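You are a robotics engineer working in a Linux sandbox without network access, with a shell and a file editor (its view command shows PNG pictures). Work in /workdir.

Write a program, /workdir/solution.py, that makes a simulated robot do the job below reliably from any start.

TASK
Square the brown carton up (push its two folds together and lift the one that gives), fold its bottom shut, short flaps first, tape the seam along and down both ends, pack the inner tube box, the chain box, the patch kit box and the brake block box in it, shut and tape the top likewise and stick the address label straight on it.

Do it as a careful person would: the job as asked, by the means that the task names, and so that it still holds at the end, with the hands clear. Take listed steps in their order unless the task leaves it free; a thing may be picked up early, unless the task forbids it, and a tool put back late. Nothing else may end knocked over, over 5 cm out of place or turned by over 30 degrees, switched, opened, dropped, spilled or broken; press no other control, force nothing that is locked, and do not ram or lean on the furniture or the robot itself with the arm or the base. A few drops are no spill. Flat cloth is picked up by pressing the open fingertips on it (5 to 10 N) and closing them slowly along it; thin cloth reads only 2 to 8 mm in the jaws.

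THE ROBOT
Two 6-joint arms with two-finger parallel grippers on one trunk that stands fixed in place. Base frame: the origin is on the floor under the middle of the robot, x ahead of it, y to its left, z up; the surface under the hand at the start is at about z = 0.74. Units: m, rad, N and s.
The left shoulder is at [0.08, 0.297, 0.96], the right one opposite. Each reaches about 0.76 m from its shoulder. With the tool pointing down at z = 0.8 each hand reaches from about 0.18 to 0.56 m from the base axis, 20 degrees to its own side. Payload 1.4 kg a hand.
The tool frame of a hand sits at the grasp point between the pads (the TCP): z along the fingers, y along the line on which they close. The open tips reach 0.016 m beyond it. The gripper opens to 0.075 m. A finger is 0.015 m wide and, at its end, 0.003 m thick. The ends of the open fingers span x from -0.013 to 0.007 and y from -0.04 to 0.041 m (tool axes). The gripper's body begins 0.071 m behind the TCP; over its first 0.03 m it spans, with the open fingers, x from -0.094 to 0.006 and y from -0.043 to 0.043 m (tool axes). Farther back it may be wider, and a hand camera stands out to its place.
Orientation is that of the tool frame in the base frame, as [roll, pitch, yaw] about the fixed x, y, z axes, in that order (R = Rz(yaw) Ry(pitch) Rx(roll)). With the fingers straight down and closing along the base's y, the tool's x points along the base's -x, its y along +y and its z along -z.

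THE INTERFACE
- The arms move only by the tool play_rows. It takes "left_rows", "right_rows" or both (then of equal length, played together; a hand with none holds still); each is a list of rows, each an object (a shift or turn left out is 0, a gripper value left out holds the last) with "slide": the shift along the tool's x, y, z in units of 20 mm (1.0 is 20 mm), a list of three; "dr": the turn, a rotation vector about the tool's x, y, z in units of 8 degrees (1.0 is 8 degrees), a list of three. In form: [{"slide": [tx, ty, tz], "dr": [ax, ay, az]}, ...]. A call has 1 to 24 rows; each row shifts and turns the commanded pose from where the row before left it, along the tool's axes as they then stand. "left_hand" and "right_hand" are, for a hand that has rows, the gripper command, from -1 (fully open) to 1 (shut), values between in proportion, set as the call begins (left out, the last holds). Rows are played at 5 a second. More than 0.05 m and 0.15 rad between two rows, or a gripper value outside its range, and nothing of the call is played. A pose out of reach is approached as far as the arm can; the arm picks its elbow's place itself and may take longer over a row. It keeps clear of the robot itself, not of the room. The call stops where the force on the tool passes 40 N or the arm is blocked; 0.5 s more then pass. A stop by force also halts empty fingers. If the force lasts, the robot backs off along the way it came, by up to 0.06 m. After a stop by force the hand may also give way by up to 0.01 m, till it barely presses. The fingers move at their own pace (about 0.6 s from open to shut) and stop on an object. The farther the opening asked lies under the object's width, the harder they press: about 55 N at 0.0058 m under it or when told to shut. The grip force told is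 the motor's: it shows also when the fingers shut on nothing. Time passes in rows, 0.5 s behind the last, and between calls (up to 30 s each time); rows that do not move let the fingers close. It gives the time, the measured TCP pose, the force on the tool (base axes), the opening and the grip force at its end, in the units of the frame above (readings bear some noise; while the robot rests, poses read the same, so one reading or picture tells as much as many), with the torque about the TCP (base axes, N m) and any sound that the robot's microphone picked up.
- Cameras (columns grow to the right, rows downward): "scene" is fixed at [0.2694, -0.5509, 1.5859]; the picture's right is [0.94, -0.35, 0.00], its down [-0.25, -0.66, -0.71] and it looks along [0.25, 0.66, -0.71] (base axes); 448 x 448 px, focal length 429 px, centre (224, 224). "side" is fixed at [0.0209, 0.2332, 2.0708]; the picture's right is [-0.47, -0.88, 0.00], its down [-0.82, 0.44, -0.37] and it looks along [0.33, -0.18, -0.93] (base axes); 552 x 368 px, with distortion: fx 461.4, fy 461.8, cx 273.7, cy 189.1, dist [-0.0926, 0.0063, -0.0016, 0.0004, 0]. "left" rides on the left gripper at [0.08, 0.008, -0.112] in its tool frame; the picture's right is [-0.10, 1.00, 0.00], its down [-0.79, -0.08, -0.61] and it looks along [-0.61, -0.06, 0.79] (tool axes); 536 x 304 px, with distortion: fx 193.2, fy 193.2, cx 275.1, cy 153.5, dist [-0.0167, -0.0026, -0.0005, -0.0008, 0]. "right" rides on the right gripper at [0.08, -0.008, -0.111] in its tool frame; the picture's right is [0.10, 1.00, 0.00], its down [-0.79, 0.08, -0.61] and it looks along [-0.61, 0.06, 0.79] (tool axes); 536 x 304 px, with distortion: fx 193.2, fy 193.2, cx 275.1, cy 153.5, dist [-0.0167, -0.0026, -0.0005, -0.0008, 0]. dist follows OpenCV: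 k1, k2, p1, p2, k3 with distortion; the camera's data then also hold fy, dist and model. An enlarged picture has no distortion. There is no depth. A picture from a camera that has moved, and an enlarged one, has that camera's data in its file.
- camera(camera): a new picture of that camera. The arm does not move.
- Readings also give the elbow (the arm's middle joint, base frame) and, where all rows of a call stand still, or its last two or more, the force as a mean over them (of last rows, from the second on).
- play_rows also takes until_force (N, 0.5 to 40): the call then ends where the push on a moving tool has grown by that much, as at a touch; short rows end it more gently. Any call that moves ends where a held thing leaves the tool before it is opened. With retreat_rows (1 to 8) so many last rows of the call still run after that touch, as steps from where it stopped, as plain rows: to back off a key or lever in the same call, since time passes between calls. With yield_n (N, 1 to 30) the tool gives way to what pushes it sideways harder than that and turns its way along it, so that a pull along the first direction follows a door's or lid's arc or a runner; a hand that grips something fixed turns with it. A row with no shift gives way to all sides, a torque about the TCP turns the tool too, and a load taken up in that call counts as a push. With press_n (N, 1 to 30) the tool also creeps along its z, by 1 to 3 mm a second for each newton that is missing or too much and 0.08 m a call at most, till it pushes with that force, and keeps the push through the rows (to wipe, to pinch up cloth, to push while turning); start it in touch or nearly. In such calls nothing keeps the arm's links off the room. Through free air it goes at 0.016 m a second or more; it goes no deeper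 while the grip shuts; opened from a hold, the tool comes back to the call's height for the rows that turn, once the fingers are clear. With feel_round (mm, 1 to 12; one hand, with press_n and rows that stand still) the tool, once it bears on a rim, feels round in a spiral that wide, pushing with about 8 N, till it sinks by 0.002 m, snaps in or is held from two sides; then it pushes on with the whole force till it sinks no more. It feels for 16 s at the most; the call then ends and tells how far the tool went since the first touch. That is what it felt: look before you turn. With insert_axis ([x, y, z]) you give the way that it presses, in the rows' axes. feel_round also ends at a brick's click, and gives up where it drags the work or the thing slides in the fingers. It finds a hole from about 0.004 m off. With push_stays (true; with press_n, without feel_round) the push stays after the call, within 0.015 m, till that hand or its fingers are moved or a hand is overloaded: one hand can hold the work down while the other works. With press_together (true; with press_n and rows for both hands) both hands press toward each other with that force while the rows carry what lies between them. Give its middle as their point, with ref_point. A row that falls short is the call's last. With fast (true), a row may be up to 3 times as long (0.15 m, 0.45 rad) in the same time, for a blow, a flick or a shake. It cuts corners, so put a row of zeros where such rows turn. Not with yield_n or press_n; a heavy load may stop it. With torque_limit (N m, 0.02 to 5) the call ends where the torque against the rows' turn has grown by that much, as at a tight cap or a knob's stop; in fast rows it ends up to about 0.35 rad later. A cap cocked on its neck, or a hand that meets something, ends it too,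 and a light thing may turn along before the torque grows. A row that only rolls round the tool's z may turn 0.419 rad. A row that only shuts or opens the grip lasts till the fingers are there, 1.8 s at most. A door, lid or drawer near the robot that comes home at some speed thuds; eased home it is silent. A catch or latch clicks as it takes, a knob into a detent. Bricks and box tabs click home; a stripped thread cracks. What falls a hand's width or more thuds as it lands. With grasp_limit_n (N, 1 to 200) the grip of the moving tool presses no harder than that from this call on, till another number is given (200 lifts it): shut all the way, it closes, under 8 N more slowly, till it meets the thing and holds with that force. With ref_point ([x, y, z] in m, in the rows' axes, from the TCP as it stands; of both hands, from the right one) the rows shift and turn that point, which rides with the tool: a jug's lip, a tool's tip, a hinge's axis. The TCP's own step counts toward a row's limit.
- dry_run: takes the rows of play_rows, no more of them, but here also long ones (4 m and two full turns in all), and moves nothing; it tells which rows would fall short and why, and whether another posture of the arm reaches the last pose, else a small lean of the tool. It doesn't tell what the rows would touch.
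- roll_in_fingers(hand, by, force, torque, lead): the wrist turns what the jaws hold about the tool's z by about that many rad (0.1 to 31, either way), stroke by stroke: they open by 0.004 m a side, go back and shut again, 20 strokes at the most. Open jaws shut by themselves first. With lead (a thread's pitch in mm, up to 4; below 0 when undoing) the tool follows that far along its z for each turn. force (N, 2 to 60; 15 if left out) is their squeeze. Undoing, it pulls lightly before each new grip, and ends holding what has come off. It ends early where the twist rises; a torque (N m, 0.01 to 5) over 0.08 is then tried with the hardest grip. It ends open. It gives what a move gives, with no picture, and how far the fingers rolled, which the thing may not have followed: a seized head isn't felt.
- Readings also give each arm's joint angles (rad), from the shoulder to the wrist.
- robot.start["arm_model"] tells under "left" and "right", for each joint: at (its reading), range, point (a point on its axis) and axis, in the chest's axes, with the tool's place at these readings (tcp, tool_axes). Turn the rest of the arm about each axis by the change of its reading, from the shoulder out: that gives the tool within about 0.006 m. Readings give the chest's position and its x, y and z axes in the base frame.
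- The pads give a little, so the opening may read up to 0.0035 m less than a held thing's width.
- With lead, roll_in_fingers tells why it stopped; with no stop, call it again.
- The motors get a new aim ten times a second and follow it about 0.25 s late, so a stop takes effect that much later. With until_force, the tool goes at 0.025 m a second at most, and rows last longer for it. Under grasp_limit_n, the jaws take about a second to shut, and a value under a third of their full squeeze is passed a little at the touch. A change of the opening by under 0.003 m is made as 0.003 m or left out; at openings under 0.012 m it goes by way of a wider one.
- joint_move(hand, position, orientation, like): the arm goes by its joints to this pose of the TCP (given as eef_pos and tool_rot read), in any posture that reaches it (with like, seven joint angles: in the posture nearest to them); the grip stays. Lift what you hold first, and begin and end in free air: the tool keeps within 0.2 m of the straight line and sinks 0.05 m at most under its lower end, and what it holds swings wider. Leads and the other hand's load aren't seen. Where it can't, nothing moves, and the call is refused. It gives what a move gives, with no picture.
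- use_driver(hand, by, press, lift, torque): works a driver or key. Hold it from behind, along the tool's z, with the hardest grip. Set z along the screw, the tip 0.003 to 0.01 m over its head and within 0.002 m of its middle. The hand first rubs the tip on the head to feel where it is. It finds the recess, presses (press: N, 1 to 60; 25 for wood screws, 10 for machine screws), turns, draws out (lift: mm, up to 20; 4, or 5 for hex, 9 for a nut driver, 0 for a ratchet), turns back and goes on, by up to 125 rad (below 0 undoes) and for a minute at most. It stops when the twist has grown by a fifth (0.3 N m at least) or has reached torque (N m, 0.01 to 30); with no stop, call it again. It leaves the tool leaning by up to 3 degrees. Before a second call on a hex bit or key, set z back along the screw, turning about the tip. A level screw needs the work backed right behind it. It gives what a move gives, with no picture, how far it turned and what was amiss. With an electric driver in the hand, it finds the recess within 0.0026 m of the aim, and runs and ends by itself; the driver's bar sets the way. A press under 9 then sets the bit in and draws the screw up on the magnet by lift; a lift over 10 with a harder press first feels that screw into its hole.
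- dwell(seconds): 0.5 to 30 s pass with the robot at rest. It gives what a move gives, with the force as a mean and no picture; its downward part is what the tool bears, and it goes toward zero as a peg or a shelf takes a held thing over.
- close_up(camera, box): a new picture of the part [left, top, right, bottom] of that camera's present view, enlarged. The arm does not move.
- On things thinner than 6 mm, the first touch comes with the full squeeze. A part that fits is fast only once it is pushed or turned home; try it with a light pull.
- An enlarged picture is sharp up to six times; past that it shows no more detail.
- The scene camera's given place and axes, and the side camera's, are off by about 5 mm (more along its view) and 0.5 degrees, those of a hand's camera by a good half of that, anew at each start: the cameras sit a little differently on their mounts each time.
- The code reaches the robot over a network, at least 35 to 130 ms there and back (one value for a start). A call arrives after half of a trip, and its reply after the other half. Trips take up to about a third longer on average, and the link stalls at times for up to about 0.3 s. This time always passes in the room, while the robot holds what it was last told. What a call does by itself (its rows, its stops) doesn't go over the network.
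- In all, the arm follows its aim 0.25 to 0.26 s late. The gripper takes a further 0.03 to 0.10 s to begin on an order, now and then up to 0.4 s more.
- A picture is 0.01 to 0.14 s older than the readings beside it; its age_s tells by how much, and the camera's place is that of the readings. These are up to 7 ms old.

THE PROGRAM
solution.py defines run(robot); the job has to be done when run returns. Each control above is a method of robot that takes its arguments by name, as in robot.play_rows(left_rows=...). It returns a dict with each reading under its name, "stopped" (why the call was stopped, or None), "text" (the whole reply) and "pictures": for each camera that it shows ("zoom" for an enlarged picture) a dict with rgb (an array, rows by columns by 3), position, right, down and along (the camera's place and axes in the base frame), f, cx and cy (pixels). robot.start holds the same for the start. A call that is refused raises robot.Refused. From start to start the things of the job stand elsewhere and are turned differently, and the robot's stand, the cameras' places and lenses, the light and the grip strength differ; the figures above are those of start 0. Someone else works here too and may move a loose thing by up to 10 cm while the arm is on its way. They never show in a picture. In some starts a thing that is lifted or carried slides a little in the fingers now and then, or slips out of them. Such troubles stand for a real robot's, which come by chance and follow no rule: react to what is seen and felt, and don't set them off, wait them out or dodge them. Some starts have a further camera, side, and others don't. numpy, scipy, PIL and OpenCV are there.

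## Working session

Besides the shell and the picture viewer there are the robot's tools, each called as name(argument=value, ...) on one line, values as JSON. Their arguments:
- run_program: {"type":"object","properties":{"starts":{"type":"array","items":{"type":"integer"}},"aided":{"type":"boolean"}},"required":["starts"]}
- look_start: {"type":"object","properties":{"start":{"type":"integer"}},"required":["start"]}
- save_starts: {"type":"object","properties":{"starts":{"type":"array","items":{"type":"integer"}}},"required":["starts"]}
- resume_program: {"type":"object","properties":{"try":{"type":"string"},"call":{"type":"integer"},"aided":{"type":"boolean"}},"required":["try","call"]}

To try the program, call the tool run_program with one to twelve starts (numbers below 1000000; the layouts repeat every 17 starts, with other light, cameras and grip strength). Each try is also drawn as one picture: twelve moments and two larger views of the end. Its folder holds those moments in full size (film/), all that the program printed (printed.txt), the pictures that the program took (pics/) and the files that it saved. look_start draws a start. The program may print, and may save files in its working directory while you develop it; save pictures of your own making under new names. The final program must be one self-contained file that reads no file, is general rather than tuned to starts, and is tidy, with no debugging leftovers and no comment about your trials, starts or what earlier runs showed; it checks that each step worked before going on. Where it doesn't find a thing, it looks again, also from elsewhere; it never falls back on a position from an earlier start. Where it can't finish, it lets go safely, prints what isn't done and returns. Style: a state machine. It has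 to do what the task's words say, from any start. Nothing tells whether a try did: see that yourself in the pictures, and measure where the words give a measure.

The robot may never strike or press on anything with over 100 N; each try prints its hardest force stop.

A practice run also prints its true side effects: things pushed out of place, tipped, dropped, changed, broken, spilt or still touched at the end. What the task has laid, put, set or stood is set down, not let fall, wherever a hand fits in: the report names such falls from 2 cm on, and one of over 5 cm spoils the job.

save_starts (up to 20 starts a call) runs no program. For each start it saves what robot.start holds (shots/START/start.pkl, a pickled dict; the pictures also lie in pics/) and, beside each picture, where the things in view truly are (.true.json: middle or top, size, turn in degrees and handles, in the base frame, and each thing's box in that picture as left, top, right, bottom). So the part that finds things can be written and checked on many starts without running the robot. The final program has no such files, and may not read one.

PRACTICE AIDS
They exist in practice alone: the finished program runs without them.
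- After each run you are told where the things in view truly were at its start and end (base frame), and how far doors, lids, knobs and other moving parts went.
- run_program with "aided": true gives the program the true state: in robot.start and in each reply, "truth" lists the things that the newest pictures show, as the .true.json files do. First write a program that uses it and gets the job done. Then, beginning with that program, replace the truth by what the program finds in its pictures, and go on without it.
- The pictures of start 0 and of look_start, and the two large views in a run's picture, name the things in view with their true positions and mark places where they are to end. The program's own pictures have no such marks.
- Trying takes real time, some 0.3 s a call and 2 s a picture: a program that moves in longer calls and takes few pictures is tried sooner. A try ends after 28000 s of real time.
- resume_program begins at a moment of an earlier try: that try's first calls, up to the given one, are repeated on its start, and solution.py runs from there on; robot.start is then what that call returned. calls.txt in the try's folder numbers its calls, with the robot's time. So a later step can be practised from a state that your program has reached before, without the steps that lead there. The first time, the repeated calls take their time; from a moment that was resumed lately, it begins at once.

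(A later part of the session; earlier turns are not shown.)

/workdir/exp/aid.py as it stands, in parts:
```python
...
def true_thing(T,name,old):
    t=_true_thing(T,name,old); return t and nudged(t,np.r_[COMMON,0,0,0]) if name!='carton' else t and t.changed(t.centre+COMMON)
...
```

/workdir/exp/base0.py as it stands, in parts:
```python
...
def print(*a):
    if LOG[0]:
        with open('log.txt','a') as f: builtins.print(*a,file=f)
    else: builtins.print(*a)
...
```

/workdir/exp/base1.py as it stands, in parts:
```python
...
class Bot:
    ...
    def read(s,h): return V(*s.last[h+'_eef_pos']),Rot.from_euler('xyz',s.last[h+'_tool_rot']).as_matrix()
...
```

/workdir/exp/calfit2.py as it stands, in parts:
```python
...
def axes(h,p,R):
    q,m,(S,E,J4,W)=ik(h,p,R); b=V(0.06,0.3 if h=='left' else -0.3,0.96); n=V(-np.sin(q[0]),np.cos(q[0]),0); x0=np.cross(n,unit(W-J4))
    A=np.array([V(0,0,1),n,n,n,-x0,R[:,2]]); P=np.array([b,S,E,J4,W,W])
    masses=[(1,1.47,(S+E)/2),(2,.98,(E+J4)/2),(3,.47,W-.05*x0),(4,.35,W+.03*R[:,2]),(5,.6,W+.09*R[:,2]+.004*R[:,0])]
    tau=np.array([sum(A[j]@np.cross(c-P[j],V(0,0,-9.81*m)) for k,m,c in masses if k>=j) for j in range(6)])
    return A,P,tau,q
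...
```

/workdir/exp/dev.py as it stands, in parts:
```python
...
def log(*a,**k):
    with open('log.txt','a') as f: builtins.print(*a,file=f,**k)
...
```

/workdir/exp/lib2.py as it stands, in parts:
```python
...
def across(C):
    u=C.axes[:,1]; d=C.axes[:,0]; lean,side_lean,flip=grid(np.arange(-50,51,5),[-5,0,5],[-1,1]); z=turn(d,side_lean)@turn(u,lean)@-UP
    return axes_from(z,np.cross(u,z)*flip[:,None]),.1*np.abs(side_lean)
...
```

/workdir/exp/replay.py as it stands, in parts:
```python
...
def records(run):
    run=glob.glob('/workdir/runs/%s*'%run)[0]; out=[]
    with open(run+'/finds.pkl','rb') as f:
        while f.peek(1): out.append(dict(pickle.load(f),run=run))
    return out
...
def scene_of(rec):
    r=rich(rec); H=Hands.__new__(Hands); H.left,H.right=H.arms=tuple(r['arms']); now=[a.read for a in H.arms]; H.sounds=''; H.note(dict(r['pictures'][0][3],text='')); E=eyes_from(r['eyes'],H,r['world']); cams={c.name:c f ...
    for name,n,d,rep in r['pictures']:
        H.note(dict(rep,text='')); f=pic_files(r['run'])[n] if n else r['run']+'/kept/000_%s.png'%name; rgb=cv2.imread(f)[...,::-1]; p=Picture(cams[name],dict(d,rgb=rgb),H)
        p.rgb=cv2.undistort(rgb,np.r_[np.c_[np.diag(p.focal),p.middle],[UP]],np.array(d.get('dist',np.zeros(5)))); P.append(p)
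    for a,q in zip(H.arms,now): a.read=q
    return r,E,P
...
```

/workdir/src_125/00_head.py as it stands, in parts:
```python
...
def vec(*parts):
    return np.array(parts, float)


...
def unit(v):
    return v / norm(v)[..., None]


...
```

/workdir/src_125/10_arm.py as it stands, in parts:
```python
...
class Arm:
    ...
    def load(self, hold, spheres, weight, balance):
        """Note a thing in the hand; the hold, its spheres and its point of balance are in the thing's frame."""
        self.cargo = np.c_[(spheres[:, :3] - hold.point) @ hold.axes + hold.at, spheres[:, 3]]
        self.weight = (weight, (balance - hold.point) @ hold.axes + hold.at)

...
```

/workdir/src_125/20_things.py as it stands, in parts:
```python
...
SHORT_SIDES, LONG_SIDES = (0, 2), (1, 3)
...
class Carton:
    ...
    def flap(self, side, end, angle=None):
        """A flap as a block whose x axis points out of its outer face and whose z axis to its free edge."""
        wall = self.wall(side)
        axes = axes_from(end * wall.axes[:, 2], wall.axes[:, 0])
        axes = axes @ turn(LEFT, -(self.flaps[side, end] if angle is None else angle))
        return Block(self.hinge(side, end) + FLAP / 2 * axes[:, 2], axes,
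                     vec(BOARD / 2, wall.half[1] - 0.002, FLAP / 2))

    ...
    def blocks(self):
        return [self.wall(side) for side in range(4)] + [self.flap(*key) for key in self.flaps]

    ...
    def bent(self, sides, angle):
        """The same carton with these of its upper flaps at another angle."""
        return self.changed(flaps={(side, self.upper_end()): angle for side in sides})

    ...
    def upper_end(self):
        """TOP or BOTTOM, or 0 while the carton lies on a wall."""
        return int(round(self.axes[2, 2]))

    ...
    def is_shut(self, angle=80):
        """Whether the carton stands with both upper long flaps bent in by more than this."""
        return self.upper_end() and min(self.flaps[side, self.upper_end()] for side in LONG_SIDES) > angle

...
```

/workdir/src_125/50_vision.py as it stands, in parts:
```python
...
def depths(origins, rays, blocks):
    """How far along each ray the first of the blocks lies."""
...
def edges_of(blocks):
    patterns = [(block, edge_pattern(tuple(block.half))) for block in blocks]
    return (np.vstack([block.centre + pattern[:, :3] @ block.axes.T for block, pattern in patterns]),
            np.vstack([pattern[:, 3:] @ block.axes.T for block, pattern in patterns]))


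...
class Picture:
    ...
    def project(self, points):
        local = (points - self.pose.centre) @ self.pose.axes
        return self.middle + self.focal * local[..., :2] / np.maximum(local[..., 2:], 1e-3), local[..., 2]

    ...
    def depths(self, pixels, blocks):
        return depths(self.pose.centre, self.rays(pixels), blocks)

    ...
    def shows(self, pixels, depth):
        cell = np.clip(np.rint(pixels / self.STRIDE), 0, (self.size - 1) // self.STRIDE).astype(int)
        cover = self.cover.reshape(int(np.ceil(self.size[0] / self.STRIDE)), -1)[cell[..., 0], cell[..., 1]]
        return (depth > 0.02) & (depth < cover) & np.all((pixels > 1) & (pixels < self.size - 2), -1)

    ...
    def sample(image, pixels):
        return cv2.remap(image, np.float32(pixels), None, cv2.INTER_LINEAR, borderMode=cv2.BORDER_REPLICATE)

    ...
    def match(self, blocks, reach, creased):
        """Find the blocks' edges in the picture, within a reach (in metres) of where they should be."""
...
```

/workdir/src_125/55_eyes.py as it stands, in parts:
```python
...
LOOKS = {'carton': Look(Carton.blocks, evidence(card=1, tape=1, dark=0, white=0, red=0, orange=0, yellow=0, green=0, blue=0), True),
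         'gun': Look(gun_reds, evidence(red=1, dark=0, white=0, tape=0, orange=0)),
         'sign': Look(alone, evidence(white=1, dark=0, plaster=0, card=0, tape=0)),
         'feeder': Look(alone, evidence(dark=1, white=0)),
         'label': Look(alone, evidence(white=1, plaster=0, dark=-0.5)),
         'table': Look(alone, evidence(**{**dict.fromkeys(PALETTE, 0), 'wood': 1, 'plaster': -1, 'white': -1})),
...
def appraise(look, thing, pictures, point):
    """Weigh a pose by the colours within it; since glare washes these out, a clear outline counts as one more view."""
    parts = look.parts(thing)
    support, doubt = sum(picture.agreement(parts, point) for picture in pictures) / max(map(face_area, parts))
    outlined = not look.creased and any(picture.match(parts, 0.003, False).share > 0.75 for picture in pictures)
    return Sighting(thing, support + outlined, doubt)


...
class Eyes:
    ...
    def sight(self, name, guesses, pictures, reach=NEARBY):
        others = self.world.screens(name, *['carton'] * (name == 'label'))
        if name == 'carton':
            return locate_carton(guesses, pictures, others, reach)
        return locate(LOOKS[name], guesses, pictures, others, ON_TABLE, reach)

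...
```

View /workdir/view/a.png

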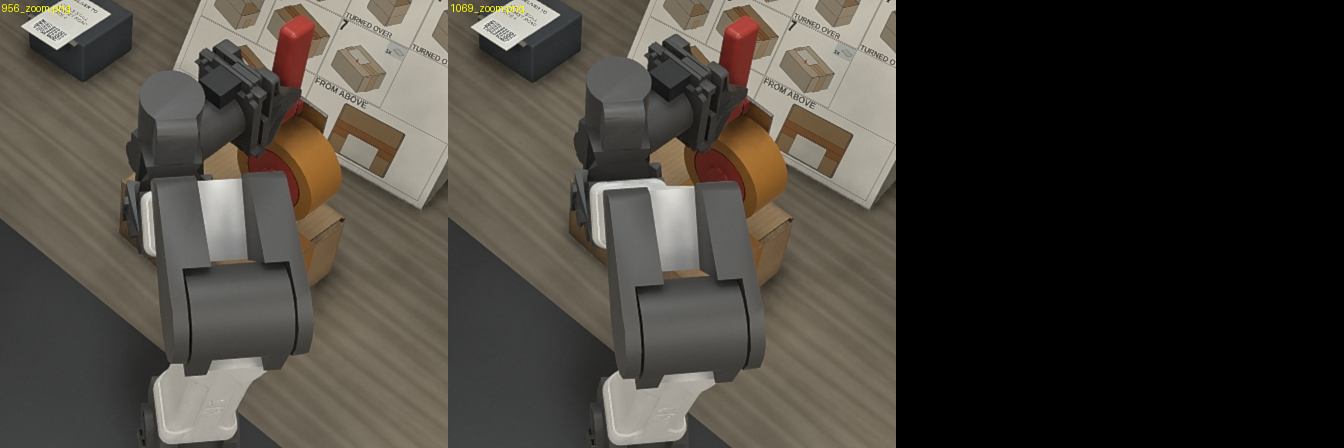

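```bash
cd /workdir; python3 - <<'EOF'
import glob,re,collections
D=collections.defaultdict(list)
for f in glob.glob('runs/11[6-8]_*/log.txt')+glob.glob('runs/125_*/log.txt'):
    st=''
    for l in open(f):
        if l.startswith('==='): st=l.split()[2]
        m=re.match(r'#\d+ (\w+) (carton|gun|label|.*? box) .*\| off \d+ (\w+) ([\d.]+)/([\d.]+)',l)
        if m: D[st,m[1],m[2].split()[-1]].append((float(m[4]),m[3],float(m[5])/max(float(m[4]),.01)))
for k,v in D.items():
    s=sorted(x[0] for x in v); r=sorted(x[2] for x in v)
    if s[0]<.8 or r[-1]>.4: print(k,len(v),'sup',s[:4],'med',s[len(s)//2],'ratio',[round(x,2) for x in r[-3:]],dict(collections.Counter(x[1] for x in v)))
EOF
cat src/50_vision.py
```

```text
('lay_gun_ready', 'take_gun', 'gun') 44 sup [0.7, 0.81, 0.99, 1.11] med 3.14 ratio [0.09, 0.24, 0.43] {'sr': 35, 'slr': 9}
('true_up', 'true_up', 'carton') 51 sup [2.32, 2.41, 2.6, 2.72] med 3.31 ratio [0.04, 0.06, 0.41] {'slr': 49, 'sl': 1, 'sr': 1}
('tape', 'take_gun', 'gun') 75 sup [0.41, 0.43, 0.46, 0.47] med 1.63 ratio [0.63, 0.75, 0.79] {'slr': 75}
('tape_far_end', 'confirm', 'carton') 62 sup [0.12, 0.14, 0.14, 0.15] med 1.64 ratio [0.25, 0.31, 0.36] {'sl': 40, 's': 22}
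('tape_far_end', 'put_down', 'gun') 48 sup [0.42, 0.47, 0.48, 0.52] med 1.63 ratio [0.04, 0.06, 0.06] {'sr': 48}
('check_tape', 'check_tape', 'carton') 63 sup [0.4, 0.41, 0.41, 0.41] med 2.34 ratio [0.03, 0.04, 0.04] {'slr': 32, 's': 18, 'sl': 13}
('pack', 'take_box', 'box') 187 sup [0.1, 0.11, 0.12, 0.12] med 1.72 ratio [0.92, 1.0, 1.09] {'sl': 100, 'sr': 57, 'slr': 30}
('take_stock', 'take_stock', 'gun') 72 sup [0.14, 0.33, 0.51, 0.7] med 3.23 ratio [0.24, 0.35, 0.86] {'lslr': 71, 'rsrs': 1}
('take_stock', 'take_stock', 'box') 180 sup [0.0, 0.0, 0.17, 0.46] med 2.93 ratio [0.94, 0.98, 1.23] {'lslr': 180}
('pack', 'put_down', 'box') 59 sup [0.13, 0.43, 0.46, 0.51] med 1.75 ratio [0.14, 0.22, 1.15] {'sl': 57, 'sr': 2}
('pack', 'pack', 'box') 99 sup [0.19, 0.29, 0.29, 0.3] med 1.42 ratio [0.37, 0.57, 0.59] {'sl': 50, 'sr': 49}
('fetch_box', 'fetch_box', 'box') 26 sup [0.4, 0.58, 0.59, 0.6] med 1.69 ratio [0.17, 0.18, 0.26] {'slr': 20, 'sl': 6}
('take_label', 'take_label', 'label') 45 sup [0.0, 0.0, 0.0, 0.0] med 0.9 ratio [50.0, 52.0, 54.0] {'slr': 45}
('survey', 'take_in', 'box') 63 sup [1.18, 1.67, 1.81, 2.07] med 5.29 ratio [0.26, 0.39, 0.47] {'slrl': 63}
('take_stock', 'put_down', 'gun') 15 sup [0.47, 0.48, 0.5, 0.58] med 1.94 ratio [0.03, 0.04, 0.07] {'sr': 15}
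('retrieve_gun', 'put_down', 'gun') 1 sup [0.74] med 0.74 ratio [0.01] {'slr': 1}
# ---------------------------------------------------------------- pictures

# Colours as (warmth, greenness, lightness); the first two count from the card's, the last from the table's.
PALETTE = {'card': (0, 0, 0.1), 'wood': (-0.23, -0.02, 0), 'plaster': (-0.35, -0.04, 0.25),
           'white': (-0.42, -0.05, 0.7), 'dark': (-0.42, -0.05, -0.6), 'blue': (-1.05, -0.09, -0.1),
           'green': (-0.45, 0.33, 0), 'yellow': (0.5, 0.32, 0), 'red': (0.4, -0.37, 0),
           'tape': (0.42, 0.06, 0), 'orange': (0.72, -0.03, 0.1)}

Look = namedtuple('Look', 'parts evidence creased printed', defaults=(False, False))
Look.__doc__ = "How a thing shows: its blocks at a pose, and how much each colour speaks for it."
Edges = namedtuple('Edges', 'index pixels across share')
Edges.__doc__ = 'Which edge points of a model were found, where, and what share of its outline they make up.'


def evidence(**weights):
    return vec(*[weights.get(name, -1) for name in PALETTE])


def colours_of(rgb):
    red, green, blue = np.moveaxis(np.log(cv2.GaussianBlur(np.float32(rgb), (0, 0), 0.7) + 8), -1, 0)
    return np.stack([red - blue, green - (red + blue) / 2, (red + green + blue) / 3], -1)


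def tint_of(colours):
    """The colour of card to a camera, from where the peaks of card, wood and grey things lie."""
    warmth = max(np.arange(0.3, 0.68, 0.01), key=lambda card: sum(
        np.sum(np.abs(colours[:, 0] - card - PALETTE[name][0]) < 0.03) ** 0.5 for name in ('card', 'wood', 'dark')))
    return np.median(colours[np.abs(colours[:, 0] - warmth) < 0.05], 0) * vec(1, 1, 0)


def depths(origins, rays, blocks):
    """How far along each ray the first of the blocks lies."""
    shape, nearest = rays.shape[:-1], np.full(rays.size // 3, np.inf)
    origins, rays = (np.float32(part).reshape(-1, 3).T for part in (origins, rays))
    for block in blocks:
        centre, axes, half = np.float32(block.centre)[:, None], np.float32(block.axes.T), np.float32(block.half)[:, None]
        slope = 1 / (axes @ rays + 1e-12)
        middle, spread = axes @ (centre - origins) * slope, half * np.abs(slope)
        enter, leave = (middle - spread).max(0), (middle + spread).min(0)
        nearest = np.where((enter > 0) & (enter < leave), np.minimum(enter, nearest), nearest)
    return nearest.reshape(shape)


@lru_cache(maxsize=None)
def edge_pattern(half):
    """Points on the longer edges of a block, each followed by the direction of its edge."""
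    rows, spacing = [], np.clip(max(half) / 8, 0.006, 0.03)
    for axis in np.flatnonzero(np.array(half) > 0.004):
        count = int(np.ceil(2 * half[axis] / spacing))
        points = np.stack(grid((2 * np.arange(count) + 1) / count - 1, (-1, 1), (-1, 1)), -1)
        rows += [[*point, *LEVEL[axis]] for point in np.roll(points, axis, 1) * half]
    return np.array(rows)


def edges_of(blocks):
    patterns = [(block, edge_pattern(tuple(block.half))) for block in blocks]
    return (np.vstack([block.centre + pattern[:, :3] @ block.axes.T for block, pattern in patterns]),
            np.vstack([pattern[:, 3:] @ block.axes.T for block, pattern in patterns]))


def pose_in(data):
    return Block(vec(*data['position']), axes_from(vec(*data['along']), vec(*data['right'])), ZERO)


class Camera:
    """The scene camera, or the one on an arm's hand."""

    def __init__(self, name, data, arm=None):
        self.name, self.arm = name, arm
        self.mount = arm and moved(pose_in(data), Block(*arm.chain(arm.read)[:2], ZERO), ORIGIN)
        self.error = np.zeros(6)    # shift and turn on its mount
        self.tint = None


class Picture:
    """A picture, where it was taken from, and what of it the arms hide."""

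    STRIDE = 4

    def __init__(self, camera, data, hands):
        self.camera, arm = camera, camera.arm
        self.focal, self.middle = vec(data['f'], data.get('fy', data['f'])), vec(data['cx'], data['cy']) - 0.5
        lens = np.r_[np.c_[np.diag(self.focal), self.middle], [UP]]
        self.colours = colours_of(cv2.undistort(data['rgb'], lens, np.array(data.get('dist', np.zeros(5)))))
        self.size = vec(*self.colours.shape[1::-1])
        self.given = pose_in(data)
        self.reading = arm and arm.joints(*moved(ORIGIN, camera.mount, self.given)[:2])
        self.place()
        self.lattice = np.stack(grid(*(np.arange(0, size, self.STRIDE) for size in self.size)), -1)
        self.arms = self.arm_depths(hands)
        self.shares = self.image = self.outline = self.cover = None

    def place(self):
        """Work out the camera's true pose from the present calibration."""
        camera, pose = self.camera, self.given
        if camera.arm:
            pose = moved(camera.mount, ORIGIN, Block(*camera.arm.aim_of(camera.arm.true_joints(self.reading))[:3]))
        self.pose = moved(Block(camera.error[:3], rotation(camera.error[3:]), ZERO), ORIGIN, pose)

    def project(self, points):
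        local = (points - self.pose.centre) @ self.pose.axes
        return self.middle + self.focal * local[..., :2] / np.maximum(local[..., 2:], 1e-3), local[..., 2]

    def rays(self, pixels):
        return ((pixels - self.middle) / self.focal) @ self.pose.axes[:, :2].T + self.pose.axes[:, 2]

    def depths(self, pixels, blocks):
        return depths(self.pose.centre, self.rays(pixels), blocks)

    def arm_depths(self, hands):
        rays, nearest = self.rays(self.lattice), np.full(len(self.lattice), 9.0)
        length = norm(rays)
        for arm in hands.arms:
            centres, radii = arm.spheres(arm.true_joints(arm.read), hands.width(arm))
            for centre, radius in zip(centres - self.pose.centre, radii + 0.005):
                along = rays @ centre / length
                inside = radius ** 2 - centre @ centre + along ** 2
                enter = (along - np.sqrt(np.abs(inside))) / length
                nearest = np.where((inside > 0) & (enter > 0.02), np.minimum(enter, nearest), nearest)
        return nearest

    def attend(self, look, others):
        """Get ready to look for a thing that these other blocks may hide."""
        if self.shares is None:
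            colours = self.colours - np.float32(self.camera.tint)
            colours[..., 2] -= np.median(np.r_[colours[np.abs(colours[..., 0] + 0.17) < 0.13][::7, 2], 4.6])
            colours = np.moveaxis(colours, -1, 0)
            gaps = np.stack([sum((weight * (part - value)) ** 2 for part, value, weight in zip(colours, colour, (1, 1.5, 0.2)))
                             for colour in PALETTE.values()])
            self.shares = (gaps + 1e-4) ** -2
            self.shares /= self.shares.sum(0)
        self.image = np.tensordot(np.float32(look.evidence), self.shares, 1)
        self.outline = self.image + 0.6 * look.printed * self.shares[list(PALETTE).index('white')]
        self.cover = np.minimum(self.arms, self.depths(self.lattice, others))

    def shows(self, pixels, depth):
        cell = np.clip(np.rint(pixels / self.STRIDE), 0, (self.size - 1) // self.STRIDE).astype(int)
        cover = self.cover.reshape(int(np.ceil(self.size[0] / self.STRIDE)), -1)[cell[..., 0], cell[..., 1]]
        return (depth > 0.02) & (depth < cover) & np.all((pixels > 1) & (pixels < self.size - 2), -1)

    @staticmethod
    def sample(image, pixels):
        return cv2.remap(image, np.float32(pixels), None, cv2.INTER_LINEAR, borderMode=cv2.BORDER_REPLICATE)

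    def evidence_at(self, points):
        pixels, depth = self.project(points)
        return self.sample(self.image, pixels) * self.shows(pixels, depth)

    def votes(self):
        return self.image[::self.STRIDE, ::self.STRIDE].T.ravel()

    def explained(self, blocks, centre, moves, count=60):
        """For each shift and turn of the blocks, the share of the pixels of their colour that they cover."""
        pixels = self.lattice[(self.votes() > 0.6) & (self.cover > self.project(centre)[1])]
        if len(pixels) < count:
            return 0
        back = turn(UP, moves[:, 2])
        rays = self.rays(np.random.default_rng(0).choice(pixels, count)) @ back
        origins = centre + (self.pose.centre - centre - moves[:, None] * vec(1, 1, 0)) @ back
        return np.isfinite(depths(origins + 0 * rays, rays, blocks)).mean(1)

    def agreement(self, blocks, point):
        """The areas within the blocks' outline that speak for and against them, as if they lay at this point."""
        votes = self.votes()[self.depths(self.lattice, blocks) < self.cover]
        depth = max(self.project(point)[1], 0.6 * norm(point - self.pose.centre))
        return vec(votes[votes > 0].sum(), -votes[votes < 0].sum()) * (self.STRIDE * depth / self.focal[0]) ** 2

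    def match(self, blocks, reach, creased):
        """Find the blocks' edges in the picture, within a reach (in metres) of where they should be."""
        points, ways = edges_of(blocks)
        pixels, depth = self.project(points)
        index = np.flatnonzero(self.shows(pixels, depth) & (depth < self.depths(pixels, blocks) + 0.002))
        pixels, depth = pixels[index], depth[index]
        along = unit(self.project(points[index] + 1e-3 * ways[index])[0] - pixels + 1e-9)
        across = along[:, ::-1] * vec(1, -1)
        if not len(index):
            return Edges(index, pixels, across, 0)
        before, behind = (np.isfinite(self.depths(pixels + side * across, blocks)) for side in (-1, 1))
        outward, radius = before * 1.0 - behind, np.maximum(reach * self.focal[0] / depth, 3.5)
        places = np.linspace(-1.4, 1.4, 43)
        lines = pixels[:, None] + (radius[:, None] * places)[..., None] * across[:, None]
        offsets = places[:, None] - places[6:-6]
        kernel = -offsets * np.exp(-(offsets / 0.22) ** 2)
        kernel /= np.abs(kernel).sum(0) / 2

        def steps(image):
            return np.mean([self.sample(image, lines + side * along[:, None]) for side in (-1.5, 0, 1.5)], 0) @ kernel

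        light = np.tanh(np.abs(steps(self.colours[..., 2])) / 0.25)
        strength = np.maximum(outward[:, None] * steps(self.outline), 0) * (0.6 + light)
        strength += light * (outward == 0)[:, None] * (creased and reach < 0.013)
        best = np.argmax(strength * (1 - 0.4 * places[6:-6] ** 2), 1)
        near = strength ** 4 * (np.abs(np.arange(31) - best[:, None]) <= 2) + 1e-12
        found = (strength[np.arange(len(best)), best] > 0.3) & (best > 0) & (best < 30)
        pixels = pixels + (radius * (near @ places[6:-6]) / near.sum(1))[:, None] * across
        return Edges(index[found], pixels[found], (across * depth[:, None] / self.focal[0])[found],
                     np.count_nonzero(outward[found]) / (np.count_nonzero(outward) + 5))


def fit(model, spread, pictures, reaches, creased):
    """The parameters at which the edges of a model's blocks lie on those in the pictures.

    The spread tells how far each parameter is likely to be from zero.
    """
    x, moves = np.zeros(np.count_nonzero(spread)), np.diag(spread)[spread > 0]

    def misses(x):
        points = edges_of(model(x @ moves))[0]
        return np.concatenate([dot(picture.project(points[edges.index])[0] - edges.pixels, edges.across)
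                               for picture, edges in zip(pictures, found)])

    for reach in reaches:
        blocks = model(x @ moves)
        found = [picture.match(blocks, reach, creased) for picture in pictures]
        miss, step = misses(x), 0 * x
        slopes = np.array([(misses(x + 0.01 * way) - miss) / 0.01 for way in np.eye(len(x))])
        for scale in reach * vec(1, 0.5, 0.25, 0.25, 0.25):
            weight = 0.25 / (scale ** 2 + (miss + step @ slopes) ** 2)
            step = np.linalg.solve(slopes * weight @ slopes.T + np.eye(len(x)), -slopes * weight @ miss - x)
        x = x + step
    return x @ moves
```

```bash
cd /workdir; cat src/10_arm.py
```

```text
# ---------------------------------------------------------------- arm geometry

LOWER = vec(-2.58, -1.536, 0.035, -1.536, -1.536, -2.059)
UPPER = vec(2.58, 2.059, 3.054, 1.536, 1.536, 2.059)
UPPER_ARM, FOREARM, ELBOW_SET, WRIST_LINK = 0.264, 0.2523, 0.2402, 0.0741
WRIST_TO_TCP = vec(0.044, 0, 0.1662)
STIFFNESS = vec(250, 200, 200, 10, 11, 10)           # of the servos, N m / rad
FRICTION = vec(1.2, 2.0, 2.0, 0.3, 0.2, 0.2)         # N m
SAG = vec(0, 0.0004, 0.0014, 0.006, 0.006, 0)        # give that the motors cannot read, rad / N m
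LEAD = vec(0.1, 0.25, 0.2, 0.9, 0.7, 0.7) * DEG      # command ahead of a moving joint, for friction
LEVERS = vec(0.4, 0.4, 0.4, 0.2, 0.2, 0.1)           # about how far each joint moves the hand, m / rad
OPEN = 0.075
TIP = vec(0, 0, 0.016)
TIP_CORNERS = np.array([[x, y, 0.016] for x in (0.006, -0.010) for y in (-0.003, 0.003)])

# Spheres (x, y, z, radius) that fill the hand, in tool axes; a finger's y counts from its pad.
FINGER_SPHERES = np.array([
    [0.002, 0.004, -0.004, 0.005], [-0.022, 0.003, -0.004, 0.005],
    [-0.002, 0.009, -0.024, 0.010], [-0.025, 0.008, -0.024, 0.009], [-0.043, 0.004, -0.024, 0.006],
    [-0.006, 0.013, -0.044, 0.014], [-0.035, 0.013, -0.044, 0.014], [-0.063, 0.005, -0.044, 0.007],
    [-0.010, 0.018, -0.060, 0.018], [-0.040, 0.018, -0.060, 0.018], [-0.080, 0.008, -0.062, 0.012]])
HAND_SPHERES = np.array(
    [[x, y, -0.086, 0.019] for x in (-0.078, -0.044, -0.01) for y in (-0.026, 0.026)]
    + [[x, 0, -0.116, 0.009] for x in np.linspace(-0.002, 0.064, 7)]
    + [[-0.044, 0, z, 0.033] for z in (-0.12, -0.16)] + [[0.086, y, -0.12, 0.019] for y in (-0.014, 0.014)])
LINK_RADII = vec(0.032, 0.036, 0.05, 0.038, 0.044, 0.044, 0.044, 0.044, 0.046, 0.035, 0.035)

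Chain = namedtuple('Chain', 'position axes joint_axes joint_points')
Aim = namedtuple('Aim', 'point axes at force', defaults=(ZERO, ZERO))
Aim.__doc__ = 'The tool point `at` is to lie at `point`, and push there with `force`.'


class Arm:
    """One arm: its kinematics, how its readings are off, and what it was last told."""

    def __init__(self, name):
        self.name = name
        self.side = 1 if name == 'left' else -1
        self.base = vec(0.06, 0.3 * self.side, 0.96)
        self.offset = np.zeros(6)       # true joint angles less their readings
        self.shift = np.zeros(3)        # true place of the arm less its nominal one
        self.opening = OPEN
        self.cargo = np.zeros((0, 4))   # spheres of what the hand carries, in tool axes
        self.weight = (0.0, ZERO)       # its weight and centre
        self.read = self.sent = self.wanted = self.aim = None
        self.lead = np.zeros(6)
        self.trim = np.zeros(6)

    def chain(self, q):
        """Forward kinematics of the nominal arm, for any stack of joint vectors."""
        q = np.moveaxis(q, -1, 0)[..., None]
        out = np.cos(q[0]) * AHEAD + np.sin(q[0]) * LEFT
        across = np.cross(UP, out)

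        def ray(angle):
            return out * np.sin(angle) + UP * np.cos(angle)

        shoulder = self.base + 0.02 * out
        elbow = shoulder + UPPER_ARM * ray(q[1])
        cuff = elbow + FOREARM * ray(q[1] + q[2] - ELBOW_SET)
        link = ray(q[1] + q[2] + q[3])
        wrist = cuff + WRIST_LINK * link
        under = np.cross(across, link)
        z = link * np.cos(q[4]) + across * np.sin(q[4])
        x = under * np.cos(q[5]) + np.cross(z, under) * np.sin(q[5])
        axes = np.stack([x, np.cross(z, x), z], -1)
        return Chain(wrist + axes @ WRIST_TO_TCP, axes,
                     np.stack([UP + 0 * out, across, across, across, -under, z], -2),
                     np.stack([self.base + 0 * out, shoulder, elbow, cuff, wrist, wrist], -2))

    def joints(self, position, axes):
        """Inverse kinematics of the nominal arm; out of reach, the elbow comes out straight."""
        reach = position - axes @ WRIST_TO_TCP - self.base
        out = unit(reach * vec(1, 1, 0))
        across = np.cross(UP, out)
        x, z = axes[..., 0], axes[..., 2]
        pitch = (np.arctan2(dot(z, out), z[..., 2]) + 0.5) % (2 * np.pi) - 0.5
        link = out * np.sin(pitch)[..., None] + UP * np.cos(pitch)[..., None]
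        under = np.cross(across, link)
        cuff = reach - WRIST_LINK * link
        far, high = dot(cuff, out) - 0.02, cuff[..., 2]
        bend = np.arccos(np.clip(
            (far ** 2 + high ** 2 - UPPER_ARM ** 2 - FOREARM ** 2) / (2 * UPPER_ARM * FOREARM), -1, 1))
        shoulder = np.arctan2(far, high) - np.arctan2(FOREARM * np.sin(bend), UPPER_ARM + FOREARM * np.cos(bend))
        return np.stack([np.arctan2(out[..., 1], out[..., 0]), shoulder, bend + ELBOW_SET,
                         pitch - shoulder - bend - ELBOW_SET, np.arcsin(np.clip(dot(z, across), -1, 1)),
                         np.arctan2(dot(np.cross(under, x), z), dot(under, x))], -1)

    def weight_torque(self, q):
        """The torque of the arm's own weight on each joint."""
        chain = self.chain(q)
        _, shoulder, elbow, cuff, wrist, _ = np.moveaxis(chain.joint_points, -2, 0)
        z = chain.axes[..., 2]
        centres = np.stack([shoulder, (shoulder + elbow) / 2, (elbow + cuff) / 2,
                            wrist + 0.05 * chain.joint_axes[..., 4, :], wrist + 0.03 * z, wrist + 0.09 * z], -2)
        beyond = np.triu(np.ones((6, 6))) * vec(0, 1.47, 0.98, 0.47, 0.35, 0.6) * 9.81
        moment = beyond @ centres - beyond.sum(1)[:, None] * chain.joint_points
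        return dot(chain.joint_axes, np.cross(UP, moment))

    def true_joints(self, reading):
        return reading + self.offset + SAG * self.weight_torque(reading)

    def reading_for(self, q):
        return q - self.offset - SAG * self.weight_torque(q)

    def solve(self, aim):
        return self.joints(aim.point - dot(aim.axes, aim.at[..., None, :]) - self.shift, aim.axes)

    def aim_of(self, q, at=ZERO):
        chain = self.chain(q)
        return Aim(chain.position + self.shift + chain.axes @ at, chain.axes, at)

    def raised(self):
        """The aim at which the hand is up and out of the way."""
        return self.aim_of(vec(0, -25, 80, 80, 0, 0) * DEG)

    def measured(self, at=ZERO):
        """Where a tool point truly is now."""
        return self.aim_of(self.true_joints(self.read), at)

    def levers(self, q, at):
        """Rows: how a tool point moves with each joint; also the torque of a push there."""
        chain = self.chain(q)
        point = chain.position + dot(chain.axes, at[..., None, :])
        return np.cross(chain.joint_axes, point[..., None, :] - chain.joint_points)

    def load_torque(self, q):
        return self.levers(q, self.weight[1]) @ (self.weight[0] * UP)

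    def command_for(self, aim):
        """The joint command under which the servos hold this aim, its push and the load."""
        q = self.solve(aim)
        torque = dot(self.levers(q, aim.at), aim.force[..., None, :]) + self.load_torque(q)
        return self.reading_for(q) + torque * (1 / STIFFNESS + SAG)

    def push(self, at=TIP):
        """The force with which a tool point pushes, from how far the joints trail their command."""
        q = self.true_joints(self.read)
        torque = STIFFNESS * (self.sent - self.read) - self.load_torque(q)
        return np.linalg.lstsq(self.levers(q, at) / FRICTION[:, None], torque / FRICTION, rcond=None)[0]

    def load(self, hold, spheres, weight, balance):
        """Note a thing in the hand; the hold, its spheres and its point of balance are in the thing's frame."""
        self.cargo = np.c_[(spheres[:, :3] - hold.point) @ hold.axes + hold.at, spheres[:, 3]]
        self.weight = (weight, (balance - hold.point) @ hold.axes + hold.at)

    def unload(self):
        self.cargo, self.weight = np.zeros((0, 4)), (0.0, ZERO)

    def spheres(self, q, opening=None):
        """Centres and radii of spheres that fill the arm, the hand and its cargo."""
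        gap = vec(0, (self.opening if opening is None else opening) / 2, 0, 0)
        hand = np.vstack([FINGER_SPHERES + gap, (FINGER_SPHERES + gap) * vec(1, -1, 1, 1), HAND_SPHERES, self.cargo])
        chain = self.chain(q)
        _, shoulder, elbow, cuff, wrist, _ = np.moveaxis(chain.joint_points, -2, 0)
        motor = chain.joint_axes[..., 4, :]
        knuckle = elbow + 0.09 * np.cross(unit(cuff - elbow), chain.joint_axes[..., 1, :])
        links = [wrist + 0.03 * motor, wrist + 0.067 * motor, (wrist + cuff) / 2 + 0.037 * motor]
        links += [cuff + (knuckle - cuff) * part for part in (0, 0.2, 0.4, 0.6, 0.8)]
        links += [elbow + (shoulder - elbow) * part for part in (0, 0.3, 0.6)]
        centres = chain.position[..., None, :] + hand[:, :3] @ np.swapaxes(chain.axes, -1, -2)
        return np.concatenate([centres, np.stack(links, -2)], -2) + self.shift, np.r_[hand[:, 3], LINK_RADII]


def joint_slack(command):
    """How far a joint command stays from the nearest stop or from a straight elbow."""
    return np.minimum(np.minimum(command - LOWER, UPPER - command).min(-1), command[..., 2] - ELBOW_SET - 0.2)
```

```bash
cd /workdir; cat exp/ev.py; cat exp/see.py; sed -n 1,80p exp/aid.py | cut -c1-260
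```

```text
"re-run recorded sightings: ev.py run [name] [from-to]"
exec(open('/workdir/exp/replay.py').read())
lo,hi=map(int,(sys.argv[3] if len(sys.argv)>3 else '0-9999').split('-'))
for rec in records(sys.argv[1]):
    if rec['kind']!='sight' or rec['who']=='take_in' or len(sys.argv)>2 and sys.argv[2] not in rec['name'] or not lo<=rec['n']<=hi: continue
    r,E,P=scene_of(rec); s=E.sight(r['name'],r['guesses'],P,*r['args']); t=true_thing(r['truth'],r['name'],r['guesses'][0]); txt,size=errors(r['name'],s.thing,t) if t else ('',0)
    if size>float(os.environ.get('MIN',-1)) or not s.trusted(): print(r['n'],r['who'],r['name'],'%.2f/%.2f'%s[1:],txt,'<<<' if size>8 else '')
exec(open('/workdir/exp/replay.py').read())
A=[];B=[]
for rec in records(sys.argv[1]):
    if rec['n'] not in eval(sys.argv[2]) or rec['kind']!='sight' or len(sys.argv)>5 and sys.argv[5] not in rec['name']: continue
    r,E,P=scene_of(rec); s=E.sight(r['name'],r['guesses'],P,*r['args']); t=true_thing(r['truth'],r['name'],r['guesses'][0]); L=LOOKS[r['name']]
    print(r['n'],s[1:],t and errors(r['name'],s.thing,t))
    for p in P:
        a,b=detail(p,(t or s.thing).centre,float(sys.argv[3]),[L.parts(s.thing)],int(sys.argv[4])); A.append(a);B.append(b)
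show(A+B,len(A))
# ---- dev: mock eyes, and logging of the real ones against the truth
import json,os,sys
HYBRID=False; RECS=[]
TRUE_NAME={'gun':'red tape gun','label':'address label','feeder':'label feeder','sign':'carton leaflet'}
def mock_eyes():
    def survey(s):
        H,W=s.hands,s.world; n=int(os.environ.get('LAY',14)); L=json.load(open('/workdir/exp/layouts.json'))[str(n%17)]; rg=s.rg=np.random.default_rng(n); T=W.things
        for a in H.arms:
            a.offset=rg.normal(0,1,6)*vec(.8,.5,.6,3,1.6,3)*DEG; q=a.joints(vec(.4,.2*a.side,.85),DOWN); a.shift=ZERO; a.shift=a.chain(q).position-a.chain(q+a.offset).position; H.restart(a)
        x,y,u=L['carton']; c=Carton(ZERO,turn(UP,u+90)@np.array([[0,0,1.],[1,0,0],[0,1,0]]),2).resting(); s.surveyed=T['carton']=c.changed(c.centre+vec(x,y,TABLE)-flat_frame(c).centre)
        T['gun']=Block(vec(*L['gun'][:2],.769),turn(UP,L['gun'][2]),GUN_HALF)
        for n,b in zip(SLOTS,L['boxes']): T[n]=Block(vec(*b[:2],TABLE+SLOTS[n].half[2]),turn(UP,b[2]),SLOTS[n].half)
        T['label']=Block(vec(*L['label'][:2],.815),turn(UP,L['label'][2]+90),LABEL_HALF); T['feeder']=moved(Block(vec(0.026, 0, -0.039),LEVEL,FEEDER_HALF),ORIGIN,T['label'])
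        W.table_edge=L['edge']; a,b,m=L['sign']; A=turn(UP,-np.arcsin((a-b)/.42)/DEG)@turn(LEFT,35)
        T['sign']=Block(vec((a+b)/2,m,TABLE)+.16*A[:,2],A,SIGN_HALF); W.walls=[Block(vec(.4,y+.61,1),LEVEL,vec(1,.1,1),.03),Block(vec(.4,y-.79,1),LEVEL,vec(1,.1,1))]
        for a in H.arms: H.travel(a,a.raised(),W.everything())
    def find(s,name,*e):
        s.world.things[name]=t=e[0] if e else s.world.things[name]; who=sys._getframe(1).f_code.co_name
        if who=='approach' and s.rg.random()<float(os.environ.get('PUSH',0)) and name not in('label','gun') and sys._getframe(2).f_code.co_name not in('pinch','tape'):
            for _ in range(50):
                u=nudged(t,np.r_[heading(s.rg.uniform(0,360))*s.rg.uniform(.04,.1),0,0,s.rg.uniform(-30,30)])
                if s.world.has_room_for(u) if name=='carton' else u.centre[0]>s.world.table_edge+.05 and clearance(corners_of(u),0,s.world.all_but(name))>.01:
                    s.world.things[name]=t=u; log('   pushed',name,u.centre,round(bearing(u.axes[:,0])),sys._getframe(2).f_code.co_name); break
        return t
    Eyes.survey=survey; Eyes.find=find; Eyes.find_held=lambda s,arm,name,hold,thing:hold; Eyes.shoot=Eyes.close_up=lambda *a:None; Eyes.glance=lambda *a:[]
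    Eyes.sight=lambda s,name,g,*a:Sighting(g[0],1*(name!='label'),0); Eyes.tape_shows=lambda *a:np.ones(len(TAPE_SPOTS),bool); Hands.listen=lambda s:'rip'
    def width(H,a):
        f=sys._getframe(1)
        while f and f.f_code.co_name not in('take_gun','pinch','take_box','let_go','hold_seam'): f=f.f_back
        n=f and f.f_code.co_name
        return {'take_gun':.022,'pinch':.0026,'hold_seam':.0026*(a.opening==0 and a.aim.point[2]<1.08)}.get(n) or (2*f.f_locals['half'][1] if n=='take_box' else .04 if len(a.cargo) else a.opening)
    Hands.width=width
def true_thing(T,name,old):
    t=_true_thing(T,name,old); return t and nudged(t,np.r_[COMMON,0,0,0]) if name!='carton' else t and t.changed(t.centre+COMMON)
COMMON=np.zeros(3)
def _true_thing(T,name,old):
    if name=='carton': return true_carton(T,old) if any('brown carton' in k for k in T) else None
    t=T.get(TRUE_NAME.get(name,name))
    return t and old._replace(centre=vec(*t['centre']),axes=turn(UP,t['yaw']+90*(name=='label')))
def errors(name,a,b):
    "text and size of the error of a against the true b"
    per={'gun':360,'feeder':90}.get(name,180); d=(a.centre-b.centre)*1e3; u=wrap(bearing(a.axes[:,0])-bearing(b.axes[:,0]),per); txt='%+.0f %+.0f %+.0f yaw%+.1f'%(*d,u); size=norm(d)+abs(u)*1.5
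    if name=='carton':
        f=[(k,a.flaps[k]-b.flaps[k]) for k in a.flaps]; txt+=' th%+.0f '%(a.corner-b.corner)+' '.join('%s%d%+.0f'%('TB'[k[1]<0],k[0],e) for k,e in f if abs(e)>2.5)
        size=max(size,2*abs(a.corner-b.corner),*[abs(e)*(.3 if b.flaps[k]>80 and k[0] in SHORT_SIDES else 1) for k,e in f])
    return txt,size
def gstr(g): return ''.join('.' if v==0 else '-' if v<TAPE_GAIN else str(min(9,int(v*10))) for v in g)
def watch_eyes():
    pinit,sight,held=Picture.__init__,Eyes.sight,Eyes.find_held
    def _pinit(s,camera,data,hands):
        pinit(s,camera,data,hands); s.raw=(camera.name,hands.robot.n,{k:v for k,v in data.items() if k!='rgb'},{k:v for k,v in hands.reply.items() if k.endswith(('eef_pos','tool_rot','gripper_width'))})
    def record(s,kind,name,pictures,**more):
        RECS.append(plain(dict(kind=kind,name=name,n=s.hands.robot.n,pictures=[p.raw for p in pictures],world=s.world,truth=dict(s.hands.robot.now),eyes=eyes_state(s),arms=[copy(a) for a in s.hands.arms],**more)))
        with open('finds.pkl','ab') as f: pickle.dump(RECS.pop(),f)
    def _sight(s,name,guesses,pictures,*a):
        t=time.process_time(); r=sight(s,name,guesses,pictures,*a); who=[f.name for f in traceback.extract_stack()[:-1] if f.name not in('find','approach','seek')][-1]
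        if name=='sign' and s.hands.robot.now: COMMON[:2]=(s.world.carton.centre-true_carton(s.hands.robot.now,s.world.carton).centre)[:2]; log('common',COMMON*1e3,'edge %.3f wall %.3f'%(s.world.table_edge,s.world.walls[1].centre[1]-.1),*[(a.offset/DEG).round(
        record(s,'sight',name,pictures,guesses=list(guesses),args=a,who=who); true=true_thing(s.hands.robot.now,name,guesses[0]); txt,size=errors(name,r.thing,true) if true else ('',0)
        if who!='take_in' or name!='sign' and(size>8 or not r.trusted()): log('#%d %s %s'%(s.hands.robot.n,who,name),cstr(true or r.thing) if name=='carton' else '%s %.0f'%(r.thing.centre,bearing(r.thing.axes[:,0])),'| off %.0f'%(1e3*apart(guesses[0],r.thing))
        if HYBRID and true and (size>20 or not r.trusted()) and name not in('sign','label','feeder'): return Sighting(true,1,0)
        return r
    def _held(s,arm,name,hold,thing):
        shoot,cu=s.shoot,s.close_up; P=[]; s.shoot=lambda *a:P.append(shoot(*a)) or P[-1]; s.close_up=lambda *a:P.append(cu(*a)) or P[-1]
        try: new=held(s,arm,name,hold,thing)
        finally: del s.shoot,s.close_up
        record(s,'held',name,P,arm=arm.name,hold=hold,thing=thing); t=s.hands.robot.now.get(TRUE_NAME.get(name,name)); a,b=(pose_held(arm,h,thing) for h in(hold,new))
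        log('#%d held %s slid %s %s'%(s.hands.robot.n,name,((new.point-hold.point)@hold.axes*1e3).round(),(rotation_vector(hold.axes.T@new.axes)/DEG).round(1)),*(['%s tilt%+.1f |'%(errors(name,p,true_thing(s.hands.robot.now,name,p))[0],np.arccos(min(1,p.axes[2
        return hold if HYBRID and t and norm(a.centre-t['centre'])<norm(b.centre-t['centre'])-.002 else new
    gains=Eyes.tape_gains
    def _gains(s,p):
        g=gains(s,p); log('   gains #%d'%s.hands.robot.n,p.camera.name,gstr(g)); record(s,'tape','carton',[p]); return g
    Eyes.tape_gains=_gains
    Picture.__init__=_pinit; Eyes.sight=_sight; Eyes.find_held=_held
def eyes_state(E): return dict(cams={c.name:(c.mount,c.error,c.tint) for c in E.cameras.values()},first=E.first[None].raw,common=COMMON.copy(),surveyed=E.surveyed)
def eyes_from(d,H,W):
    COMMON[:]=d.get('common',vec(-.006,.003,0)); E=Eyes.__new__(Eyes); E.hands,E.world,E.surveyed,E.cameras=H,W,d['surveyed'],{}
    for arm in(None,)+H.arms:
        c=E.cameras[arm]=Camera.__new__(Camera); c.arm=arm; c.name=arm.name if arm else 'scene'; c.mount,c.error,c.tint=d['cams'][c.name]
    data=d['first'][2]; E.first={None:Picture(E.cameras[None],dict(data,rgb=np.zeros((round(2*data['cy']),round(2*data['cx']),3),np.uint8)),H)}
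    return E
```

```bash
cd /workdir; cat > exp/sweep.py <<'EOF'
exec(open('/workdir/exp/replay.py').read())
def edge_score(p,block,blocks):
    points,ways=edges_of([block]); keep=((points-block.centre)@block.axes[:,2]>-0.02); points,ways=points[keep],ways[keep]
    pixels,depth=p.project(points); i=np.flatnonzero(p.shows(pixels,depth)&(depth<p.depths(pixels,blocks)+0.002))
    if not len(i): return 0,0
    along=unit(p.project(points[i]+1e-3*ways[i])[0]-pixels[i]+1e-9); across=along[:,::-1]*vec(1,-1); r=np.maximum(0.005*p.focal[0]/depth[i],3.5)
    lines=pixels[i,None]+(r[:,None]*np.linspace(-1,1,7))[...,None]*across[:,None]
    v=np.mean([p.sample(p.colours[...,2],lines+s*along[:,None]) for s in(-3,-1.5,0,1.5,3)],0)
    return np.tanh(np.abs(v[:,2:]-v[:,:-2]).max(1)/0.25).sum(),len(i)
out=[]; ANG=np.arange(-10,101,5)
for run in sys.argv[2:]:
  cnt=0
  for rec in records(run):
    if rec['kind']!='sight' or rec['name']!='carton' or rec['who']!='take_stock': continue
    t=true_thing(rec['truth'],'carton',rec['guesses'][0]) if 0 else None
    r,E,P=scene_of(rec); t=true_thing(r['truth'],'carton',r['guesses'][0])
    if not t or not t.upper_end(): continue
    cnt+=1
    if cnt>3: break
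    c=E.sight('carton',[t],P).thing; end=c.upper_end(); L=LOOKS['carton']
    for side in range(4):
        if side in SHORT_SIDES and c.is_shut(45): continue
        rows=[]
        for a in ANG:
            b=c.bent([side],min(a,90) if side%2 else a); s=appraise(L,b,P,c.centre); B=b.blocks()
            rows.append([s.support,s.doubt,*np.sum([edge_score(p,b.flap(side,end),B) for p in P],0)])
        out.append((run,rec['n'],side,t.flaps[side,end],np.array(rows)))
pickle.dump(out,open(sys.argv[1],'wb'))
EOF
R=$(for r in runs/1[01][0-9]_* runs/125_*; do [ -d $r/kept ] && grep -q "take_stock carton.*z-\?1.00" $r/log.txt && basename $r; done); echo $R; A=$(echo $R | tr ' ' '\n' | awk 'NR%2'); B=$(echo $R | tr ' ' '\n' | awk 'NR%2==0'); export OMP_NUM_THREADS=1; (timeout 550 python3 exp/sweep.py /tmp/s0.pkl $A 2>&1 | tail -3) & (timeout 550 python3 exp/sweep.py /tmp/s1.pkl $B 2>&1 | tail -3); wait; ls -la /tmp/s?.pkl
```

```text
107_start104 107_start106 107_start107 111_start113 111_start114 116_start118 116_start127 116_start130 117_start119 117_start120 117_start121 117_start122 117_start133 117_start147 118_start128 118_start129 118_start131 125_start135 125_start137 125_start138 125_start140 125_start141
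          ~~~~~~~~^^^^^
  File "<string>", line 33, in scene_of
KeyError: 267
-rw-r--r-- 1 agent agent 47715 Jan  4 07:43 /tmp/s0.pklgrep: runs/115_start125/log.txt: No such file or directory
```

```bash
cd /workdir; export OMP_NUM_THREADS=1; (timeout 550 python3 exp/sweep.py /tmp/s1.pkl 116_start118 116_start130 117_start120 117_start122 117_start147 2>&1 | tail -1) & (timeout 550 python3 exp/sweep.py /tmp/s2.pkl 118_start129 125_start135 125_start138 125_start141 2>&1 | tail -1); wait; python3 - <<'EOF'
import pickle,numpy as np,glob
D=[d for f in glob.glob('/tmp/s?.pkl') for d in pickle.load(open(f,'rb'))]; ANG=np.arange(-10,101,5)
def test(f,show=False):
    e=[]
    for run,n,side,t,R in D:
        a=ANG[np.argmax(f(R))]; a=min(a,90) if side%2 else a; e.append(a-t)
        if show and abs(a-t)>9: print(run,n,side,round(t),a)
    e=np.abs(e); return (e>9).sum(),len(e)
for k in(0,1,2,3): print('sil',k,test(lambda R:R[:,0]-k*R[:,1]))
for b in(0,.3,.45,.6): print('edge',b,test(lambda R:R[:,2]-b*R[:,3]),[test(lambda R:R[:,2]-b*R[:,3]+w*(R[:,0]-2*R[:,1]))[0] for w in(10,30,60,100)])
test(lambda R:R[:,2]-.45*R[:,3]+30*(R[:,0]-2*R[:,1]),True)
EOF
```

```text
KeyError: 267
KeyError: 349
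sil 0 (np.int64(18), 60)
sil 1 (np.int64(3), 60)
sil 2 (np.int64(6), 60)
sil 3 (np.int64(6), 60)
edge 0 (np.int64(13), 60) [np.int64(13), np.int64(12), np.int64(7), np.int64(6)]
edge 0.3 (np.int64(13), 60) [np.int64(13), np.int64(7), np.int64(7), np.int64(6)]
edge 0.45 (np.int64(13), 60) [np.int64(13), np.int64(8), np.int64(7), np.int64(6)]
edge 0.6 (np.int64(13), 60) [np.int64(10), np.int64(8), np.int64(7), np.int64(5)]
107_start107 362 1 90 50
107_start107 362 3 90 75
117_start121 351 1 90 55
117_start121 351 3 90 75
117_start121 1105 1 90 70
117_start121 1105 3 90 70
118_start128 376 1 90 75
118_start128 376 3 90 70
```

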